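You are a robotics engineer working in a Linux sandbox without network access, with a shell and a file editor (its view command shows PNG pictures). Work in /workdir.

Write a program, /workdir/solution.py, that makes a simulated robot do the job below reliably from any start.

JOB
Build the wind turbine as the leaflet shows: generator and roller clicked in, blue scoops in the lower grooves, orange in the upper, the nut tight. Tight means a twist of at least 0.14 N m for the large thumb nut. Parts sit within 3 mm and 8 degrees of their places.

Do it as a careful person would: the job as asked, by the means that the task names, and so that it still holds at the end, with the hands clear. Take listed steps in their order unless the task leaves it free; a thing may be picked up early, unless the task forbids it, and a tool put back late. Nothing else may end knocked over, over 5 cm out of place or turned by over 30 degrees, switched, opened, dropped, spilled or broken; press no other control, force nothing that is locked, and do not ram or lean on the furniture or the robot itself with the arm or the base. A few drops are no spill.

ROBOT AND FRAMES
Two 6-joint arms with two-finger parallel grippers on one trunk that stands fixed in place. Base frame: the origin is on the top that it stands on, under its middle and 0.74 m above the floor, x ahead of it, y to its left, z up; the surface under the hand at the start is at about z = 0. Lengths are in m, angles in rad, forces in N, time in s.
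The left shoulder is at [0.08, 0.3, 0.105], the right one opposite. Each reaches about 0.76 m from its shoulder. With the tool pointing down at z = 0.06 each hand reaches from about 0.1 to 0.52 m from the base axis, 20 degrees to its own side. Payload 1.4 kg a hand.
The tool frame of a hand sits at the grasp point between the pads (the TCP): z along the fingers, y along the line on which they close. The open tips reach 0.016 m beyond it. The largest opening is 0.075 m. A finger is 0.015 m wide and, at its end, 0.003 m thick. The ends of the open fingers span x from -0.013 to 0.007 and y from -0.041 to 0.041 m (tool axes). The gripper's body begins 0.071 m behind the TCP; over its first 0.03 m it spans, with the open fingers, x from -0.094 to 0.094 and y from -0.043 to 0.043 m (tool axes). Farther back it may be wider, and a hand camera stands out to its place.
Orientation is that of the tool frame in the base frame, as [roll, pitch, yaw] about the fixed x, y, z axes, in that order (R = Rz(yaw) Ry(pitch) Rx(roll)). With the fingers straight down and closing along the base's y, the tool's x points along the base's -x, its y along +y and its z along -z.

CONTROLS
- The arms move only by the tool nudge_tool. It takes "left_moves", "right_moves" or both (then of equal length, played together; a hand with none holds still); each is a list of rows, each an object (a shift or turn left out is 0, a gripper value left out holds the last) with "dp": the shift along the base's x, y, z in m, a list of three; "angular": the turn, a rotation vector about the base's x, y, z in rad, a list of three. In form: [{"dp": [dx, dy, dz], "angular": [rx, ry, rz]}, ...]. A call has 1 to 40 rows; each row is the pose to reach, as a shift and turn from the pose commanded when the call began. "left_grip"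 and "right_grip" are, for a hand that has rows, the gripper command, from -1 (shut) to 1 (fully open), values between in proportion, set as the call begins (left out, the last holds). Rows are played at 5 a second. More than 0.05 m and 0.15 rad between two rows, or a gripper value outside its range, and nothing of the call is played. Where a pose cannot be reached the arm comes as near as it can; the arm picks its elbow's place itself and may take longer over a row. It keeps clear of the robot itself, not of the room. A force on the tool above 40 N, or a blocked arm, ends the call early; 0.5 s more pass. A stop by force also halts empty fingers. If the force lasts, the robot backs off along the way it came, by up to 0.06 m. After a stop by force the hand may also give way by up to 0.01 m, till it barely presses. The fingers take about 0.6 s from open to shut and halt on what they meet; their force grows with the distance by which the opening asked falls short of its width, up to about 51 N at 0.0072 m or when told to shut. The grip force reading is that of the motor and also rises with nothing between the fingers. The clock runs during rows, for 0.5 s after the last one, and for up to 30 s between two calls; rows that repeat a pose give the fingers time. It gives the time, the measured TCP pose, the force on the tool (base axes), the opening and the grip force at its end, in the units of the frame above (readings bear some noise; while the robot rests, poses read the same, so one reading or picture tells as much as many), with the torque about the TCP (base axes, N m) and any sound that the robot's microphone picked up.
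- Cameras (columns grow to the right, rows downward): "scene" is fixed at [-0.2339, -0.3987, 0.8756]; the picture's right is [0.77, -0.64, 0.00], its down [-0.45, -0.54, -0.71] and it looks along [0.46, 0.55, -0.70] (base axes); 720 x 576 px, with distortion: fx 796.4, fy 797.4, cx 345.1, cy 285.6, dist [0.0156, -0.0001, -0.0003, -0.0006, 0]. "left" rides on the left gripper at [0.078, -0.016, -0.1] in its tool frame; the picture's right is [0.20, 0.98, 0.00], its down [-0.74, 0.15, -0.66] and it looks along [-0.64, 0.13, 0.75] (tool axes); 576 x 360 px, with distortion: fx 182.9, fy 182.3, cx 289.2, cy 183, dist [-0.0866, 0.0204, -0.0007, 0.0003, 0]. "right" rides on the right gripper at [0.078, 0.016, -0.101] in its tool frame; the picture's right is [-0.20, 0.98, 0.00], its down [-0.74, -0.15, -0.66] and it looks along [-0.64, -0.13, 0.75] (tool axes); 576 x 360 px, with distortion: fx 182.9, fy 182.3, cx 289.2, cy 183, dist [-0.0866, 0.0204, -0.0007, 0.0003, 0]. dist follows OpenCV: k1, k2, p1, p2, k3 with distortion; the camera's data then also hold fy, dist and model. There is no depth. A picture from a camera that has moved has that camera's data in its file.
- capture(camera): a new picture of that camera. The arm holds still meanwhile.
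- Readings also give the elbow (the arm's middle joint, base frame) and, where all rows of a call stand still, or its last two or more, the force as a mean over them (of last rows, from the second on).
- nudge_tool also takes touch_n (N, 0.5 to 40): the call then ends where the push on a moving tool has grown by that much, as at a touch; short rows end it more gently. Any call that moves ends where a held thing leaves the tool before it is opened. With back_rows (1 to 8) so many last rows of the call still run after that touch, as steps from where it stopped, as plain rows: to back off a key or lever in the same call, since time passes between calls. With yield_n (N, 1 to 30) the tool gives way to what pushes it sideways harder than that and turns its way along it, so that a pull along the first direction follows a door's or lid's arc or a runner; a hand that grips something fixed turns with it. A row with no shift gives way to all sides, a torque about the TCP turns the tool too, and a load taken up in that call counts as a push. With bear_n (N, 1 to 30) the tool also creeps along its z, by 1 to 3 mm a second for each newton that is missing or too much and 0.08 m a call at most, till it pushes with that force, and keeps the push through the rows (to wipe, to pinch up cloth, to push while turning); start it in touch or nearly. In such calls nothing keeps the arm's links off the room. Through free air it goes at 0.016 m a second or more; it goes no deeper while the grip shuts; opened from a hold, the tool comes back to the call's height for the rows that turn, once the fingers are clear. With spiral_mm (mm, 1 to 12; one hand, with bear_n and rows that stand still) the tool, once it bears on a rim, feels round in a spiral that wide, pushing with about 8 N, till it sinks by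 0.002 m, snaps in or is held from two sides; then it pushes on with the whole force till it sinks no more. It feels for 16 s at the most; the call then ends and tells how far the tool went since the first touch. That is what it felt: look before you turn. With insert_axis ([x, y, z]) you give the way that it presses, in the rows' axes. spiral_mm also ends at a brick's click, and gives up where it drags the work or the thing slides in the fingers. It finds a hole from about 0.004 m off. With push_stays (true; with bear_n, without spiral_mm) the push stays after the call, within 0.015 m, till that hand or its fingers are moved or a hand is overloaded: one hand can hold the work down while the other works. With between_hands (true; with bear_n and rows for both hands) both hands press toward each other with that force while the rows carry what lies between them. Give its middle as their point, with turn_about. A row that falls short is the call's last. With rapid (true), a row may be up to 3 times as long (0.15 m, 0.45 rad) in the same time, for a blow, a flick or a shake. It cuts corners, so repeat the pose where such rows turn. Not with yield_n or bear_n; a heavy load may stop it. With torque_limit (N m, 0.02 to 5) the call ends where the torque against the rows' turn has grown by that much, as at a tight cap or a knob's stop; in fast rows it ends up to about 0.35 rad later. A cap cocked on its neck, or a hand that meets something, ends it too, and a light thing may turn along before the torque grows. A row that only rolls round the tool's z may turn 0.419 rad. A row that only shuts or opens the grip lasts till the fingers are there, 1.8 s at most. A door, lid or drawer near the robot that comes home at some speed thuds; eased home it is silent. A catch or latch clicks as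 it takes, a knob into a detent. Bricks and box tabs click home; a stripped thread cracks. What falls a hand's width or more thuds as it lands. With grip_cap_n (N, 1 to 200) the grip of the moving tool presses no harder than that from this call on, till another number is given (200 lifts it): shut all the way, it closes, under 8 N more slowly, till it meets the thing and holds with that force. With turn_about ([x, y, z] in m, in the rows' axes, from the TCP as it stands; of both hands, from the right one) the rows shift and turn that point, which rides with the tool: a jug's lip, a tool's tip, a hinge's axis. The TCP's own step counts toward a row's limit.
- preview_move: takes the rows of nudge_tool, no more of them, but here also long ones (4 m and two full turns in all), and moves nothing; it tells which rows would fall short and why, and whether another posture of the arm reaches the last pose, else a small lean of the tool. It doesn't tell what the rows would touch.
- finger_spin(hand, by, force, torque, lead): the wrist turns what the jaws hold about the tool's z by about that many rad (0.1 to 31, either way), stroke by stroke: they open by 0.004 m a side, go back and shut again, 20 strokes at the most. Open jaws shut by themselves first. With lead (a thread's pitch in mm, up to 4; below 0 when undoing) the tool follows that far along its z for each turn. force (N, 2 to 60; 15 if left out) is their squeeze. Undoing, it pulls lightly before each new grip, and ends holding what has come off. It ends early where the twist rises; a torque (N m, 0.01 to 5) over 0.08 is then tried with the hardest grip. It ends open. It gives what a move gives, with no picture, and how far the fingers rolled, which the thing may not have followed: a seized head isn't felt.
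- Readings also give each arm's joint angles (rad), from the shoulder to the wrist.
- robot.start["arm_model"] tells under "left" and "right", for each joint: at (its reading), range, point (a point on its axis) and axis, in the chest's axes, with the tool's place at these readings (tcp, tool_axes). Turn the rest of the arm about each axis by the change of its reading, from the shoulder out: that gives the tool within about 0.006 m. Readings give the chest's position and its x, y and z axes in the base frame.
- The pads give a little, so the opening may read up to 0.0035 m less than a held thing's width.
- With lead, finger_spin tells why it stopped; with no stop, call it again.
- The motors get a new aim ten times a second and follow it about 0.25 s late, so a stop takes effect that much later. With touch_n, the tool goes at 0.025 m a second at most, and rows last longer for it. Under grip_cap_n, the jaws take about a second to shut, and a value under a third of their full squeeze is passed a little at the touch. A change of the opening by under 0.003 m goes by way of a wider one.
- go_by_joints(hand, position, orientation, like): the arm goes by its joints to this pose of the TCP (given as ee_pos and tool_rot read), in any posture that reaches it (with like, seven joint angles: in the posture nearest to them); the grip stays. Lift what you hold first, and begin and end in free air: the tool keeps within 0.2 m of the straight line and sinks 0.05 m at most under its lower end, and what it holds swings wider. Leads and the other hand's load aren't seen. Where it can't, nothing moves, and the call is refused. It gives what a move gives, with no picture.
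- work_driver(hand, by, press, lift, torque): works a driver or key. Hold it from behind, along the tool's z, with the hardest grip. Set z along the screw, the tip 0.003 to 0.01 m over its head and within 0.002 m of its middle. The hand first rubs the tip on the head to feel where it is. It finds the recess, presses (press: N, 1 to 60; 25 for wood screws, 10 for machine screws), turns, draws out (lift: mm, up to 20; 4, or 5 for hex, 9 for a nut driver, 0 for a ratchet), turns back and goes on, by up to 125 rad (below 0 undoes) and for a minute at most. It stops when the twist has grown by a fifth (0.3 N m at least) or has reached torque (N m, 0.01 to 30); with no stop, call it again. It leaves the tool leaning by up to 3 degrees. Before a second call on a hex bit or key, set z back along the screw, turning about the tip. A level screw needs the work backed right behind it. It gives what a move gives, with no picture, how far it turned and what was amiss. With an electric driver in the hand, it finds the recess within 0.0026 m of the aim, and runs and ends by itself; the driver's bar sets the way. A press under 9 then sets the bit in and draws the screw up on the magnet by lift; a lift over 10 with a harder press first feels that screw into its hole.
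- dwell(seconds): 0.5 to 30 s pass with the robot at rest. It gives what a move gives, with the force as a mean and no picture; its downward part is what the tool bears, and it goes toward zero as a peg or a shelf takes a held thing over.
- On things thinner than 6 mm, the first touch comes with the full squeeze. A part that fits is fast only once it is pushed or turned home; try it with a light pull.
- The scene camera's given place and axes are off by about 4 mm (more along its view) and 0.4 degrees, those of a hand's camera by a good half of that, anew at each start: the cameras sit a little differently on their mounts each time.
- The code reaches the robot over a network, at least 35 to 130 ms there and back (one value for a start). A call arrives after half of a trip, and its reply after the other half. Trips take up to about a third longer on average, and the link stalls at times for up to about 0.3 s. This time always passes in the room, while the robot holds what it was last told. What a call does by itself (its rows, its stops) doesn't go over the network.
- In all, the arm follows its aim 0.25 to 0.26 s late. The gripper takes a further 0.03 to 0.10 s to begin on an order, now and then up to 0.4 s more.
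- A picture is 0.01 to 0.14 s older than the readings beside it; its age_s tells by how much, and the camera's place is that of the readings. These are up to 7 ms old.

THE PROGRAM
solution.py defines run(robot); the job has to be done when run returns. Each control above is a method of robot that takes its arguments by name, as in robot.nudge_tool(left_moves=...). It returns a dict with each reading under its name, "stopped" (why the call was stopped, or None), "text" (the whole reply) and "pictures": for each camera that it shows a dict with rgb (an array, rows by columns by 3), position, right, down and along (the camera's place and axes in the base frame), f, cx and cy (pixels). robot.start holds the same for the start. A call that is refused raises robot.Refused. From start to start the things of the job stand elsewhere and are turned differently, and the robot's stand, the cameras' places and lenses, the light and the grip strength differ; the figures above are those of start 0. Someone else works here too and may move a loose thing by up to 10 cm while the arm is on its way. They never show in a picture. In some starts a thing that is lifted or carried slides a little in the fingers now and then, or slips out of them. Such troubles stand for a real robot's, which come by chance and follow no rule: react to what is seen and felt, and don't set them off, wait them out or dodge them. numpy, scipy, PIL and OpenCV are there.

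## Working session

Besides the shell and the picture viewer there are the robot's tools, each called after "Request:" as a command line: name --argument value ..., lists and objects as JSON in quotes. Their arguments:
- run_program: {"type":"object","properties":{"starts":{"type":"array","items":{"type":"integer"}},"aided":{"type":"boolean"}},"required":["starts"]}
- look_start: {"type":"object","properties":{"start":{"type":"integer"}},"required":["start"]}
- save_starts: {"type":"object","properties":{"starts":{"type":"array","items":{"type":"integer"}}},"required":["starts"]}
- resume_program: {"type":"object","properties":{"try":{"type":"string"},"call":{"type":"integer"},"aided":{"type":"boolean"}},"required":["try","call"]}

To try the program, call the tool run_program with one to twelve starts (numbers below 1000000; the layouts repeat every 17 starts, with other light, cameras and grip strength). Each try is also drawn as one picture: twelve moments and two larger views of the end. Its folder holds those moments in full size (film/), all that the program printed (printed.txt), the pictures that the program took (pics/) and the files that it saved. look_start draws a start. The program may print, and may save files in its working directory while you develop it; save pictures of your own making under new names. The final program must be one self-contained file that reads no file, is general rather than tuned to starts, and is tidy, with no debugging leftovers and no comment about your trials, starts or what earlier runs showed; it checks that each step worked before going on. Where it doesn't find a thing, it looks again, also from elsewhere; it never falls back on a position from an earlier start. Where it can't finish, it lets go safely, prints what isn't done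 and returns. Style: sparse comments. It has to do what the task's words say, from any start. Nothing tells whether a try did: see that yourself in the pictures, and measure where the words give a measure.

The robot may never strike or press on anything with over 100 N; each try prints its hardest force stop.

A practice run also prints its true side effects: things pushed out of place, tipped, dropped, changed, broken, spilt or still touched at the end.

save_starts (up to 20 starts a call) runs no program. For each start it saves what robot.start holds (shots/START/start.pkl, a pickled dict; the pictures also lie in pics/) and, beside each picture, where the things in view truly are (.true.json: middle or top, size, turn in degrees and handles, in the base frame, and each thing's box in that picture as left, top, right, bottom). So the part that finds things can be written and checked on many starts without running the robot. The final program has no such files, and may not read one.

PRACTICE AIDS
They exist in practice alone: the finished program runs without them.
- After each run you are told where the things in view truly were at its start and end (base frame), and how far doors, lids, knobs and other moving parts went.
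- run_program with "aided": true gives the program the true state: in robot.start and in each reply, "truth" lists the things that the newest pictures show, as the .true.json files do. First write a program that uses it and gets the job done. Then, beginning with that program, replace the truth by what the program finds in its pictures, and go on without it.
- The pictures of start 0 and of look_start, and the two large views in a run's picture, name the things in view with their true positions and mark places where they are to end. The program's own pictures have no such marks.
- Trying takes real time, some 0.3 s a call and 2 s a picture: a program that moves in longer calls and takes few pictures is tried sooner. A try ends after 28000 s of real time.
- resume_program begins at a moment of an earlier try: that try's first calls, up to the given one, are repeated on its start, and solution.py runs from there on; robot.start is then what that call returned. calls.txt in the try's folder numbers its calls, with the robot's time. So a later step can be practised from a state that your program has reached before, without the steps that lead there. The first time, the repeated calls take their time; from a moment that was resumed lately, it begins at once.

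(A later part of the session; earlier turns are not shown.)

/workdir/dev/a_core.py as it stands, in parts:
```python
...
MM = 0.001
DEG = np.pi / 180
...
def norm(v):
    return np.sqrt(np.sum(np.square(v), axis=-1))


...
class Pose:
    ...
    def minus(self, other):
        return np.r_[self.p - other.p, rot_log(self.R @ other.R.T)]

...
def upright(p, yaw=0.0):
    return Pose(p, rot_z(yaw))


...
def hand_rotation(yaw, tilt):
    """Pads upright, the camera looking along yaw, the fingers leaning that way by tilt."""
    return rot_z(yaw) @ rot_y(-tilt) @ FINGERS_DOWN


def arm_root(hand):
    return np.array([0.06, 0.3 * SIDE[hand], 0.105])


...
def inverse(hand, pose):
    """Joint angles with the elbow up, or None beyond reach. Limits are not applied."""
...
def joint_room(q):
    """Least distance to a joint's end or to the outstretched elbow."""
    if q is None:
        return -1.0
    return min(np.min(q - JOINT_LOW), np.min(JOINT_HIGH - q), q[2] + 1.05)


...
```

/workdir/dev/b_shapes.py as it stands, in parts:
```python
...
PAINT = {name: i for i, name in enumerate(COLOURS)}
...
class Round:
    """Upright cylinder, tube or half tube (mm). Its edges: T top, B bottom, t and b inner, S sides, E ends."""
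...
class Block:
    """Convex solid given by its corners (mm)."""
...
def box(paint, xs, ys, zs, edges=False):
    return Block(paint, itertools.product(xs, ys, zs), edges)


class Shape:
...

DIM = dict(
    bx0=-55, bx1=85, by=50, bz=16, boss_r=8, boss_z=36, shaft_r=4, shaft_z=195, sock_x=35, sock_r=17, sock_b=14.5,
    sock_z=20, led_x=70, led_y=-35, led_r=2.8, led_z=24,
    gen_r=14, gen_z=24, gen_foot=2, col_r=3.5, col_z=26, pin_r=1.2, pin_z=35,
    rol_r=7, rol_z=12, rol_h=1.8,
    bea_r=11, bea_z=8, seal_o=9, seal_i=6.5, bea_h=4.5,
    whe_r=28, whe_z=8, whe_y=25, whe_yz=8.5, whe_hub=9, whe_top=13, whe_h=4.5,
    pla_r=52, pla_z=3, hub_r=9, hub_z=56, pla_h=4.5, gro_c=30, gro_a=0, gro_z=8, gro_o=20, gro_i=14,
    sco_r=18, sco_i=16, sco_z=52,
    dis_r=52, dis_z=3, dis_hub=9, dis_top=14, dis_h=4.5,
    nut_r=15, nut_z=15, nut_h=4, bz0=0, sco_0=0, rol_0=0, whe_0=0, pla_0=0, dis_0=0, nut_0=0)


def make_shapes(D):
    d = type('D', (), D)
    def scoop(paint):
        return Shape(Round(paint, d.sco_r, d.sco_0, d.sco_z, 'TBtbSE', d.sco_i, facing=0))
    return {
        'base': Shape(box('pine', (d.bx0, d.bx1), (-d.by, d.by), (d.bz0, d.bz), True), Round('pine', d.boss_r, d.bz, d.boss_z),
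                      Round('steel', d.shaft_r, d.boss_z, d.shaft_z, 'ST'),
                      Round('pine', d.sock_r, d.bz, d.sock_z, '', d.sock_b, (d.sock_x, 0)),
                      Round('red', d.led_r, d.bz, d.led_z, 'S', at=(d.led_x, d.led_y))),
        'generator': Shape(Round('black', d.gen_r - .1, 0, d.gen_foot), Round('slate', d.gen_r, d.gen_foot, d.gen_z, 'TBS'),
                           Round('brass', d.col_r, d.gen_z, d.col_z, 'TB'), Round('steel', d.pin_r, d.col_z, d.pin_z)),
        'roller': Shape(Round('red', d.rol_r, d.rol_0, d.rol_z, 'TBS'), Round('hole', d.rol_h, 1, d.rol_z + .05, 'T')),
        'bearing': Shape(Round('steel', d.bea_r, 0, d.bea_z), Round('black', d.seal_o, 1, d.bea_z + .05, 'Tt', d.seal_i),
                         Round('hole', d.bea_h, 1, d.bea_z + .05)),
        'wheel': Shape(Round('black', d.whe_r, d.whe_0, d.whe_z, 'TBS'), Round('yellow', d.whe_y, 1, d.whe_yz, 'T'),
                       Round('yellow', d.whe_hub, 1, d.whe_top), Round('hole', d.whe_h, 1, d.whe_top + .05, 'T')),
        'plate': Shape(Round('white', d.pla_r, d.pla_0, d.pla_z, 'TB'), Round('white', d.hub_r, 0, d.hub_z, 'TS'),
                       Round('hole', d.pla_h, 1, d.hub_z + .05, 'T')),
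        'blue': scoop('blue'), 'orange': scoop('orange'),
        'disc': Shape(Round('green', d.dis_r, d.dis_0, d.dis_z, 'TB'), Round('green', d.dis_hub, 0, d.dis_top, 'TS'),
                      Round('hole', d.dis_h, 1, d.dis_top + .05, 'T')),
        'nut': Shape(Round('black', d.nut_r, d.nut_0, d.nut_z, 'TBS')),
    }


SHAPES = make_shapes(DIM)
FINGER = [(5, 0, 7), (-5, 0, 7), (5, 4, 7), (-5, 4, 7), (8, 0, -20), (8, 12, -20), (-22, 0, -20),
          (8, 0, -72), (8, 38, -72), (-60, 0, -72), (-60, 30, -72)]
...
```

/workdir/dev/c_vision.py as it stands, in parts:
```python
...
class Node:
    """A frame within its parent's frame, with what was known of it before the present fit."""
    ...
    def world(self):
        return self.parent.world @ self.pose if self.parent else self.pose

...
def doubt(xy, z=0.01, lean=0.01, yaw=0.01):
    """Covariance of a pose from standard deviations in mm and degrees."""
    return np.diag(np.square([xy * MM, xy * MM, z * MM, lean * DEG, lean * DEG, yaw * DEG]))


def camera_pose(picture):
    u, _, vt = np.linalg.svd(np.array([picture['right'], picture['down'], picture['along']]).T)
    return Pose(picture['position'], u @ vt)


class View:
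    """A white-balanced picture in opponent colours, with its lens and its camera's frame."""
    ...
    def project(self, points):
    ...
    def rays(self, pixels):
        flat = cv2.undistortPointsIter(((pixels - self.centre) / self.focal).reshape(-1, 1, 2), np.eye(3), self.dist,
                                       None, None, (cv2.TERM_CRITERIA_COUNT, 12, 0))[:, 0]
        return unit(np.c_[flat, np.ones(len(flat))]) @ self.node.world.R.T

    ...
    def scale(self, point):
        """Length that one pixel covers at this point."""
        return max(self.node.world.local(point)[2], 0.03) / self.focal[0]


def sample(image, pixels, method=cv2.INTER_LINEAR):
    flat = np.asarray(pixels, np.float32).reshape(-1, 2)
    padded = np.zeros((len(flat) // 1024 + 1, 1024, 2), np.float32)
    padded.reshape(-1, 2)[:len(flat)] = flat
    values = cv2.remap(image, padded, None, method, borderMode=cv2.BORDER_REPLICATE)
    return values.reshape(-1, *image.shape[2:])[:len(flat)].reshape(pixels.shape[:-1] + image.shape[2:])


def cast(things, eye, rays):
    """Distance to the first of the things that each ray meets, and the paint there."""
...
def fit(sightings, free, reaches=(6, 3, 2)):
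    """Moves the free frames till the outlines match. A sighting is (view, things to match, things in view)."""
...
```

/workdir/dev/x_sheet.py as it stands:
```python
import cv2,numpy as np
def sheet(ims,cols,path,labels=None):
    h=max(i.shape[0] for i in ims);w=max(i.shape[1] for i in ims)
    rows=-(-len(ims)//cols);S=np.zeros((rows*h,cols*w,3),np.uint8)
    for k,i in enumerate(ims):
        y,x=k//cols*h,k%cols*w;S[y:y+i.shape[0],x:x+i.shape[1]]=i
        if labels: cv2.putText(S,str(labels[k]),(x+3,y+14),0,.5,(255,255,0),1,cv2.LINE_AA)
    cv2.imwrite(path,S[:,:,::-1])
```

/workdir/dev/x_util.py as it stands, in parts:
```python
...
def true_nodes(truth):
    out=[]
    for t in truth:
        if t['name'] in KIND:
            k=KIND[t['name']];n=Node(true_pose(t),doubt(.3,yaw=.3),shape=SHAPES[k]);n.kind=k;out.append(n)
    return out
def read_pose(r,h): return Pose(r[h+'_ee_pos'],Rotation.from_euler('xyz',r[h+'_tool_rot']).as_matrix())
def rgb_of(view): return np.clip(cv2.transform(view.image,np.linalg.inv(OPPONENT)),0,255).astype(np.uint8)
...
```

View /workdir/tmp/a.png

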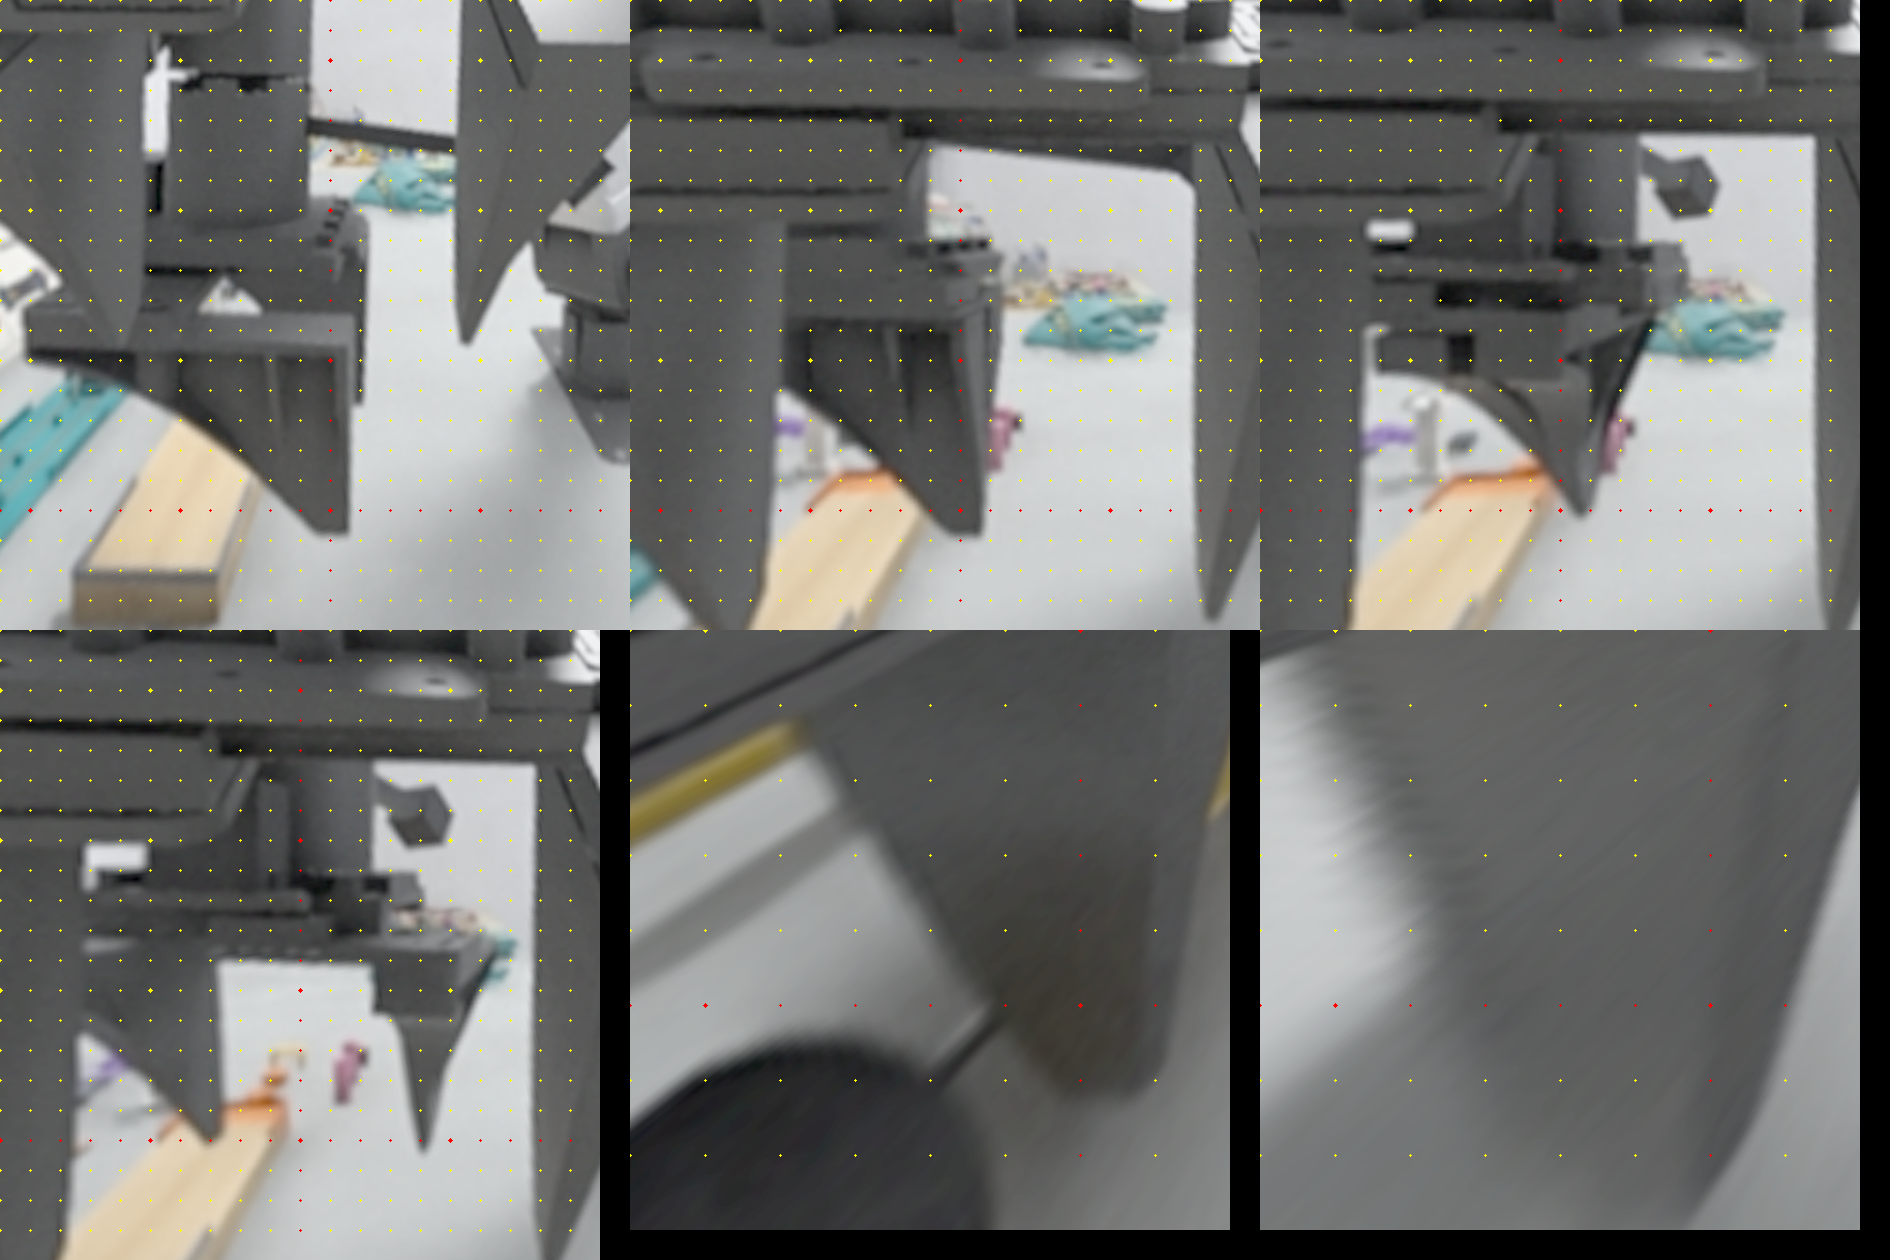

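```bash
cd /workdir && cat > tmp/t6.py <<'EOF'
import sys;sys.path.insert(0,'dev')
from x_util import *
import glob
acc={};M={}
for f in glob.glob('shots/*/start.pkl'):
    d=pickle.load(open(f,'rb'))
    for h in ('left','right'):
        acc.setdefault(h,[]).append(d['pictures'][h]['rgb']);M.setdefault(h,[]).append(read_pose(d,h).inv()@camera_pose(d['pictures'][h]))
ims=[]
for h in acc:
    m=Pose(np.mean([x.p for x in M[h]],0),Rotation.from_matrix([x.R for x in M[h]]).mean().as_matrix());print(h,m.p*1000,(m.R.T*1000))
    pic=dict(d['pictures'][h]);pic['rgb']=np.median(acc[h],0).astype(np.uint8)
    v=View(pic,Node(m))
    def rect(fn,us,vs,s):
        U,V=np.meshgrid(np.arange(us[0],us[1],1/s),np.arange(vs[0],vs[1],1/s))
        im=sample(pic['rgb'],v.project(np.stack(np.broadcast_arrays(*fn(U,V)),-1)*MM),cv2.INTER_CUBIC)
        im=np.clip((im-20.)*3,0,255).astype(np.uint8)
        for u in range(us[0],us[1],10):
            for w in range(vs[0],vs[1],10): cv2.circle(im,(int((u-us[0])*s),int((w-vs[0])*s)),3 if u%50==0 and w%50==0 else 1,(255,0,0) if u==0 or w==0 else (255,255,0),-1)
        return im
    sg=SIDE[h]
    ims.append(np.hstack([rect(lambda u,w:(u,sg*37.5,w),(-90,20),(-100,30),5),rect(lambda u,w:(7,u,w),(-90,90),(-100,30),5)]))
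sheet(ims,1,'tmp/a.png')
EOF
python3 tmp/t6.py
```

```text
left [  78.14  -16.19 -100.47] [[ 203.11  979.16   -0.01]
 [-738.49  153.18 -656.63]
 [-642.94  133.37  754.21]]
right [  78.19   16.23 -100.95] [[-203.15  979.15   -0.22]
 [-738.35 -153.34 -656.75]
 [-643.09 -133.25  754.11]]
```

View /workdir/tmp/a.png

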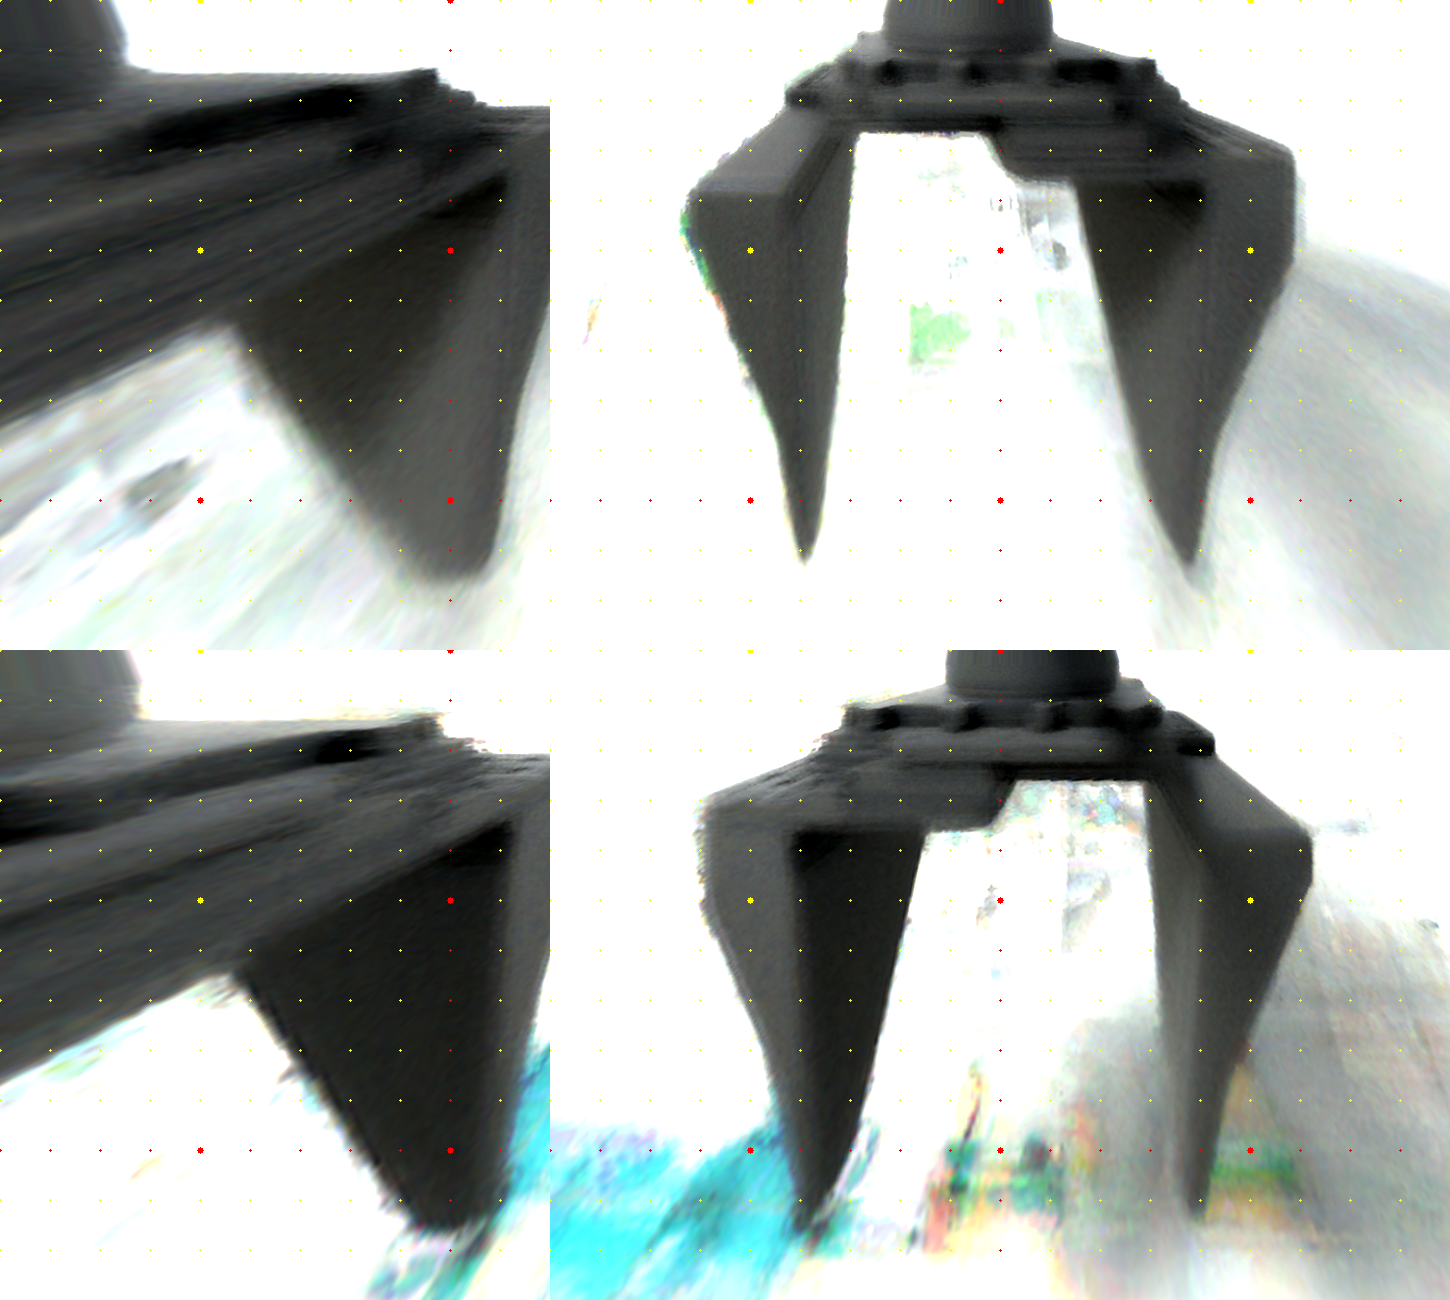

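```bash
cd /workdir && cat > tmp/t7.py <<'EOF'
import sys;sys.path.insert(0,'dev')
from x_util import *
import json
rs=[.12,.16,.2,.24,.28,.32,.36,.40,.45,.5,.55]
for dy in (0,45,90):
  print('yaw off',dy,'min tilt; r=',rs)
  for z in (.02,.06,.11,.17,.2,.22,.26):
    row=[]
    for r in rs:
        ok=[t for t in range(-30,80) if joint_room(inverse('left',Pose((.06+r,.3,z),hand_rotation(dy*DEG,t*DEG))))>0.0]
        row.append(f'{ok[0]:3d}..{ok[-1]:2d}' if ok else '   -   ')
    print(z,'\t',' '.join(row))
for i in range(17):
    d=pickle.load(open(f'shots/{i+17}/start.pkl','rb'));tr=json.load(open(f'shots/{i+17}/pics/000_scene.true.json'))['things']
    things=true_nodes(tr);pic=d['pictures']['scene']
    cam=Node(camera_pose(pic),doubt(5,5,.5,.5));v=View(pic,cam);fit([(v,things,things)],[cam],(14,6,2))
    X,Y=np.meshgrid(np.arange(.15,.45,.002),np.arange(-.2,.7,.002),indexing='ij')
    im=sample(v.image,v.project(np.stack([X,Y,X*0+.013],-1)))
    hue=np.degrees(np.arctan2(im[...,2],im[...,1]))%360;m=((hue>160)&(hue<200)&(norm(im[...,1:])>.2*im[...,0])).astype(np.float32)
    s=cv2.blur(m,(70,50));k=np.unravel_index(s.argmax(),s.shape)
    base=Node(upright([X[k],Y[k]+.015,0],-np.pi/2),doubt(10,yaw=5),shape=SHAPES['base'])
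    o=fit([(v,[base],things+[base])],[base],(10,4,2))
    print(i,base.pose.p*1000,round(base.pose.yaw/DEG,1),o[0].found/o[0].count,'r left',norm((base.pose.p-arm_root('left'))[:2]).round(3),'right',norm((base.pose.p-arm_root('right'))[:2]).round(3))
EOF
python3 tmp/t7.py
```

```text
yaw off 0 min tilt; r= [0.12, 0.16, 0.2, 0.24, 0.28, 0.32, 0.36, 0.4, 0.45, 0.5, 0.55]
0.02 	 -30..44 -30..53 -30..56 -30..58 -30..64 -25..73 -19..79 -12..79  -3..79  10..79  21..79
0.06 	 -30..48 -30..57 -30..67 -30..68 -25..71 -19..78 -13..79  -7..79   2..79  13..79  24..79
0.11 	 -26..55 -24..63 -22..72 -18..79 -14..79 -10..79  -5..79   0..79   8..79  19..79  29..79
0.17 	   5..59   0..72  -2..79  -2..79   0..79   2..79   6..79  10..79  17..79  27..79  37..79
0.2 	  17..59  10..78   7..79   6..79   7..79   9..79  11..79  15..79  21..79  31..79  41..79
0.22 	  24..59  16..79  12..79  11..79  11..79  13..79  15..79  19..79  25..79  34..79  44..79
0.26 	  34..59  27..79  23..79  21..79  20..79  21..79  23..79  26..79  33..79  41..79  50..79
yaw off 45 min tilt; r= [0.12, 0.16, 0.2, 0.24, 0.28, 0.32, 0.36, 0.4, 0.45, 0.5, 0.55]
0.02 	 -30..54 -30..67 -30..79 -30..79 -30..79 -30..79 -27..79 -18..79  -7..79   9..79  25..79
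0.06 	 -30..54 -30..67 -30..79 -30..79 -30..79 -27..79 -20..79 -12..79  -1..79  14..79  30..79
0.11 	 -30..46 -30..67 -28..79 -24..79 -20..79 -15..79  -9..79  -2..79   8..79  22..79  37..79
0.17 	  11..33   1..55  -3..76  -3..79  -2..79   2..79   6..79  12..79  20..79  33..79  47..79
0.2 	    -     17..47  10..72   8..79   9..79  11..79  14..79  19..79  27..79  39..79  52..79
0.22 	    -       -     19..69  16..79  15..79  17..79  20..79  24..79  32..79  44..79  55..79
0.26 	    -       -     46..53  32..79  29..79  29..79  31..79  35..79  41..79  52..79  62..79
yaw off 90 min tilt; r= [0.12, 0.16, 0.2, 0.24, 0.28, 0.32, 0.36, 0.4, 0.45, 0.5, 0.55]
0.02 	 -30..32 -30..37 -30..42 -30..45 -30..49 -30..52 -30..54 -30..57 -30..55 -19..30    -   
0.06 	 -30..32 -30..37 -30..42 -30..45 -30..49 -30..52 -30..54 -30..55 -30..45    -       -   
0.11 	 -30..24 -30..36 -30..42 -30..45 -30..49 -30..49 -30..47 -30..40    -       -       -   
0.17 	    -       -    -10.. 9 -22..18 -24..19 -18..13    -       -       -       -       -   
0.2 	    -       -       -       -       -       -       -       -       -       -       -   
0.22 	    -       -       -       -       -       -       -       -       -       -       -   
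0.26 	    -       -       -       -       -       -       -       -       -       -       -   
0 [343.14 123.36  -0.  ] -89.9 0.6384180790960452 r left 0.334 right 0.509
1 [344.75 175.36  -0.  ] -90.0 0.8791208791208791 r left 0.311 right 0.554
2 [343.57 273.8   -0.  ] -89.8 0.7112299465240641 r left 0.285 right 0.64
3 [294.73  24.64  -0.  ] -89.7 0.7232142857142857 r left 0.362 right 0.401
4 [293.85  74.03  -0.  ] -89.8 0.7197802197802198 r left 0.325 right 0.441
5 [343.79  74.24  -0.  ] -90.0 0.6502242152466368 r left 0.363 right 0.47
6 [344.05 174.55  -0.  ] -90.4 0.723404255319149 r left 0.311 right 0.553
7 [343.51 123.99  -0.  ] -89.9 0.6927374301675978 r left 0.334 right 0.51
8 [343.07 223.58  -0.  ] -89.9 0.7329545454545454 r left 0.293 right 0.595
9 [343.32  74.06  -0.  ] -90.2 0.7017543859649122 r left 0.362 right 0.469
10 [293.38 123.95  -0.  ] -89.9 0.6386138613861386 r left 0.292 right 0.484
11 [344.05 174.14  -0.  ] -89.7 0.8035714285714286 r left 0.311 right 0.553
12 [343.87 173.65  -0.  ] -90.1 0.7025641025641025 r left 0.311 right 0.552
13 [344.74 175.63  -0.  ] -90.1 0.8659217877094972 r left 0.311 right 0.554
14 [294.26 124.07  -0.  ] -90.0 0.6994818652849741 r left 0.293 right 0.484
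15 [344.6  275.12  -0.  ] -89.9 0.5048076923076923 r left 0.286 right 0.642
16 [344.17 471.88  -0.  ] -90.7 0.7829457364341085 r left 0.332 right 0.823
```

```bash
cd /workdir && python3 - <<'EOF'
s=open('dev/b_shapes.py').read()
a=s.index('DIM = dict(');b=s.index('def make_shapes')
s=s[:a]+'''DIM = dict(
    bx0=-54.3, bx1=84.3, by=49.4, bz=15.2, boss_r=8, boss_z=36, shaft_r=3.95, shaft_z=195, sock_x=35, sock_r=17, sock_b=14.5,
    sock_z=20, led_x=69.5, led_y=-34, led_r=2.4, led_z=24,
    gen_r=13.6, gen_z=23.1, gen_foot=2, col_r=3.4, col_z=24.5, pin_r=1.2, pin_z=35,
    rol_r=6.7, rol_z=11.8, rol_h=1.7,
    bea_r=11, bea_z=8, seal_o=9.1, seal_i=6.3, bea_h=4.3,
    whe_r=27.9, whe_z=8.7, whe_y=25.1, whe_yz=8.9, whe_hub=9, whe_top=12.9, whe_h=4,
    pla_r=52, pla_z=2.9, hub_r=9, hub_z=56, pla_h=4, gro_c=30, gro_a=0, gro_z=8, gro_o=20, gro_i=14,
    sco_r=17.9, sco_i=16.1, sco_z=52,
    dis_r=52, dis_z=2.4, dis_hub=9, dis_top=14, dis_h=3.9,
    nut_r=14.6, nut_z=14.5, nut_h=4, bz0=1.2, sco_0=.9, rol_0=1, whe_0=.7, pla_0=2.5, dis_0=1.4, nut_0=3)


'''+s[b:]
a=s.index('FINGER = ');s=s[:a]+'''FINGER_TIP = [(x, y, z) for z, back, thick in ((14.5, -7, 2.5), (-15, -29, 8)) for x in (back, 7) for y in (0, thick)]
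FINGER_ROOT = FINGER_TIP[4:] + [(x, y, z) for z in (-52, -72) for x in (-58, 7) for y in (2, 24)]
FINGERS = [Shape(*(Block('finger', np.array(part) * (1, side, 1)) for part in (FINGER_TIP, FINGER_ROOT)))
           for side in (1, -1)]
PALM = Shape(box('finger', (-94, 8), (-45, 45), (-95, -64)), Round('finger', 30, -220, -95, at=(-44, 0)))
'''
open('dev/b_shapes.py','w').write(s)
EOF
cat > tmp/t8.py <<'EOF'
import sys;sys.path.insert(0,'dev')
from x_util import *
import json,glob
st={};crops={'bearing':[],'generator':[],'nut':[]}
for f in sorted(glob.glob('shots/*/start.pkl')):
    d=pickle.load(open(f,'rb'));tr=json.load(open(f.replace('start.pkl','pics/000_scene.true.json')))['things']
    things=true_nodes([t for t in tr if 'box' in t]);pic=d['pictures']['scene']
    cam=Node(camera_pose(pic),doubt(5,5,.5,.5));v=View(pic,cam);o=fit([(v,things,things)],[cam],(14,6,2))
    st.setdefault('cam',[]).append(np.r_[cam.prior.R.T@cam.pose.minus(cam.prior)[:3]*1000,cam.prior.R.T@cam.pose.minus(cam.prior)[3:]/DEG])
    for x in o:
        if x.found<.7*x.count: continue
        t=x.thing;c=v.project(t.world(t.shape.middle));r=t.shape.size/v.scale(t.pose.p)
        px=c+np.random.uniform(-r,r,(600,2));p=np.array([cast(things,cam.pose.p,v.rays(px+dd))[1] for dd in ((1.5,0),(-1.5,0),(0,1.5),(0,-1.5))])
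        col=sample(v.image,px)
        for n,i in PAINT.items():
            m=(p==i).all(0)
            if m.sum()>5:
                q=np.median(col[m],0);st.setdefault(n,[]).append((q[0],np.degrees(np.arctan2(q[2],q[1]))%360,norm(q[1:])/q[0]))
        if t.kind in crops:
            X,Y=np.meshgrid(np.arange(-25,25,.5)*MM,np.arange(-25,25,.5)*MM,indexing='ij')
            crops[t.kind].append(sample(rgb_of(v),v.project(t.pose.p+np.stack([-X,-Y,X*0+{'bearing':.008,'nut':.015,'generator':.023}[t.kind]],-1)),cv2.INTER_CUBIC))
print(np.std(st.pop('cam'),0))
for k,a in st.items(): print(k,len(a),np.percentile(a,[0,10,50,90,100],axis=0).T.tolist().__repr__()[:0],*np.percentile(a,[0,10,50,90,100],axis=0).T)
sheet(sum([c[:32] for c in crops.values()],[]),16,'tmp/a.png')
EOF
python3 tmp/t8.py
```

```text
[2.51 2.45 4.35 0.24 0.21 0.19]
table 436  [ 54.68  83.08 110.95 126.02 142.47] [ 34.5   55.3  117.61 225.71 348.89] [0.   0.   0.01 0.02 0.21]
steel 27  [52.02 62.77 76.3  89.63 94.39] [ 74.94 167.6  226.12 248.47 321.67] [0.   0.01 0.02 0.02 0.03]
hole 12  [12.74 27.13 43.6  54.82 57.86] [ 12.98  57.72  95.01 227.46 357.23] [0.01 0.01 0.03 0.06 0.09]
green 20  [49.5  53.53 58.86 65.06 67.96] [156.12 156.56 157.11 157.7  159.37] [0.51 0.61 0.64 0.67 0.67]
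white 73  [113.91 132.19 148.66 165.84 172.89] [33.26 56.65 64.85 77.32 80.09] [0.01 0.01 0.02 0.02 0.02]
blue 115  [31.16 42.31 54.36 70.71 96.62] [251.32 251.98 253.07 255.58 258.48] [0.42 0.58 0.83 0.93 1.01]
orange 108  [ 37.66  52.62  67.44  86.07 107.32] [46.2  48.25 50.55 51.89 53.02] [0.55 0.81 1.   1.1  1.19]
slate 36  [ 71.89  78.21  92.44 100.85 114.48] [243.2  244.77 247.94 249.48 251.75] [0.13 0.15 0.16 0.18 0.18]
red 14  [39.9  42.81 65.17 78.67 79.71] [31.35 31.62 32.08 32.51 32.66] [0.95 1.01 1.12 1.35 1.52]
black 69  [ 3.9  13.54 31.   36.8  42.13] [ 13.67  70.16 236.35 267.74 311.35] [0.02 0.03 0.06 0.49 0.75]
yellow 46  [ 85.09 101.55 108.4  122.48 128.04] [74.23 75.47 76.67 77.12 77.65] [0.6  0.81 0.95 0.99 1.02]
```

View /workdir/tmp/a.png

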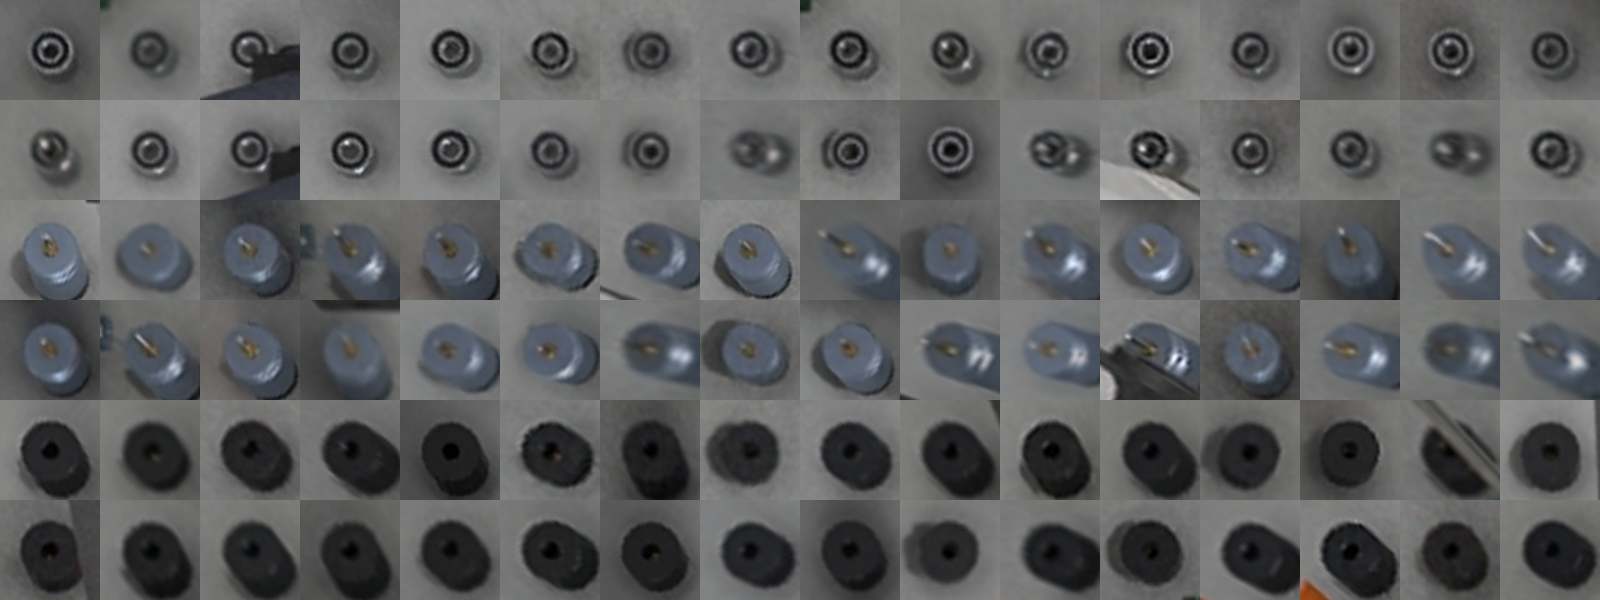

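```bash
cd /workdir; ls; ls dev tmp runs; cat dev/a_core.py
```

```text
dev
pics
runs
shots
solution.py
start0
tmp
dev:
__pycache__
a_core.py
b_shapes.py
c_vision.py
x_ba.py
x_probe.py
x_sheet.py
x_util.py

runs:
002_start5
003_start0
005_start3
006_start3
007_start16

tmp:
a.png
b.png
ba3.pkl
k.py
m.py
s0.png
s1.png
s2.png
s3.png
t1.py
t2.py
t3.py
t4.py
t5.py
t6.py
t7.py
t8.py
"""Builds the wind turbine kit in the order of its leaflet."""
import itertools

import cv2
import numpy as np
from scipy.spatial import ConvexHull
from scipy.spatial.transform import Rotation

MM = 0.001
DEG = np.pi / 180
UP = np.array([0.0, 0.0, 1.0])


# ---------------------------------------------------------------- geometry

def rot_x(a):
    c, s = np.cos(a), np.sin(a)
    return np.array([[1, 0, 0], [0, c, -s], [0, s, c]])


def rot_y(a):
    c, s = np.cos(a), np.sin(a)
    return np.array([[c, 0, s], [0, 1, 0], [-s, 0, c]])


def rot_z(a):
    c, s = np.cos(a), np.sin(a)
    return np.array([[c, -s, 0], [s, c, 0], [0, 0, 1]])


def rot_exp(v):
    return cv2.Rodrigues(np.array(v, float))[0]


def rot_log(R):
    return Rotation.from_matrix(R).as_rotvec()


def wrap(a, period=2 * np.pi):
    return (a + period / 2) % period - period / 2


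def norm(v):
    return np.sqrt(np.sum(np.square(v), axis=-1))


def unit(v):
    return v / np.maximum(norm(v), 1e-12)[..., None]


def heading(v):
    return np.arctan2(v[1], v[0])


def polar(a, r=1.0, z=0.0):
    return np.stack(np.broadcast_arrays(r * np.cos(a), r * np.sin(a), z), -1)


class Pose:
    def __init__(self, p=(0, 0, 0), R=None):
        self.p = np.array(p, float)
        self.R = np.eye(3) if R is None else R

    def __matmul__(self, other):
        return Pose(self.p + self.R @ other.p, self.R @ other.R)

    def __call__(self, points):
        return np.asarray(points, float) @ self.R.T + self.p

    def inv(self):
        return Pose(-self.p @ self.R, self.R.T)

    def local(self, points):
        return (points - self.p) @ self.R

    def shifted(self, d):
        return Pose(self.p + d, self.R)

    def raised(self, dz):
        return self.shifted(dz * UP)

    def plus(self, step):
        """Shift by step[:3] and turn about the own origin by step[3:], both in outer axes."""
        return Pose(self.p + step[:3], rot_exp(step[3:]) @ self.R)

    def minus(self, other):
        return np.r_[self.p - other.p, rot_log(self.R @ other.R.T)]

    @property
    def yaw(self):
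        return heading(self.R[:, 0])

    @property
    def lean(self):
        return np.arccos(np.clip(self.R[2, 2], -1, 1))


def upright(p, yaw=0.0):
    return Pose(p, rot_z(yaw))


# -------------------------------------------------------------- kinematics

FINGERS_DOWN = np.diag([-1.0, 1.0, -1.0])
LINKS = np.array([[0.02, 0, 0], [0, 0, 0.264], [0.245, 0, 0.06], [0, 0, -0.074], [0, 0, 0], [-0.044, 0, -0.1663]])
JOINT_AXES = (2, 1, 1, 1, 0, 2)
JOINT_LOW = np.array([-2.58, -1.536, -1.536, -3.107, -1.536, -2.059])
JOINT_HIGH = np.array([2.58, 2.059, 1.483, -0.035, 1.536, 2.059])
SIDE = {'left': 1, 'right': -1}


def hand_rotation(yaw, tilt):
    """Pads upright, the camera looking along yaw, the fingers leaning that way by tilt."""
    return rot_z(yaw) @ rot_y(-tilt) @ FINGERS_DOWN


def arm_root(hand):
    return np.array([0.06, 0.3 * SIDE[hand], 0.105])


def forward(hand, q):
    """Tool pose, joint points and joint axes."""
    p, R = arm_root(hand), np.eye(3)
    points, axes = np.empty((6, 3)), np.empty((6, 3))
    for j, axis in enumerate(JOINT_AXES):
        points[j], axes[j] = p, R[:, axis]
        R = R @ (rot_x, rot_y, rot_z)[axis](q[j])
        p = p + R @ LINKS[j]
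    return Pose(p, R @ FINGERS_DOWN), points, axes


def inverse(hand, pose):
    """Joint angles with the elbow up, or None beyond reach. Limits are not applied."""
    R = pose.R @ FINGERS_DOWN
    wrist = pose.p - R @ LINKS[5] - arm_root(hand)
    q1 = heading(wrist)
    M = rot_z(-q1) @ R
    pitch, q5, q6 = np.arctan2(M[0, 2], M[2, 2]), -np.arcsin(np.clip(M[1, 2], -1, 1)), np.arctan2(M[1, 0], M[1, 1])
    r = np.hypot(wrist[0], wrist[1]) - LINKS[0, 0] - LINKS[3, 2] * np.sin(pitch)
    z = wrist[2] - LINKS[3, 2] * np.cos(pitch)
    upper, fore = norm(LINKS[1]), norm(LINKS[2])
    cosine = (r * r + z * z - upper ** 2 - fore ** 2) / (2 * upper * fore)
    if abs(cosine) >= 1:
        return None
    bend = np.arccos(cosine)
    q2 = np.arctan2(r, z) - np.arctan2(fore * np.sin(bend), upper + fore * cosine)
    q3 = bend - np.arctan2(LINKS[2, 0], LINKS[2, 2])
    return np.array([q1, q2, q3, pitch - q2 - q3, q5, q6])


def joint_room(q):
    """Least distance to a joint's end or to the outstretched elbow."""
    if q is None:
        return -1.0
    return min(np.min(q - JOINT_LOW), np.min(JOINT_HIGH - q), q[2] + 1.05)


def jacobian(hand, q, point=None):
    pose, points, axes = forward(hand, q)
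    return np.vstack([np.cross(axes, (pose.p if point is None else point) - points).T, axes.T])
```

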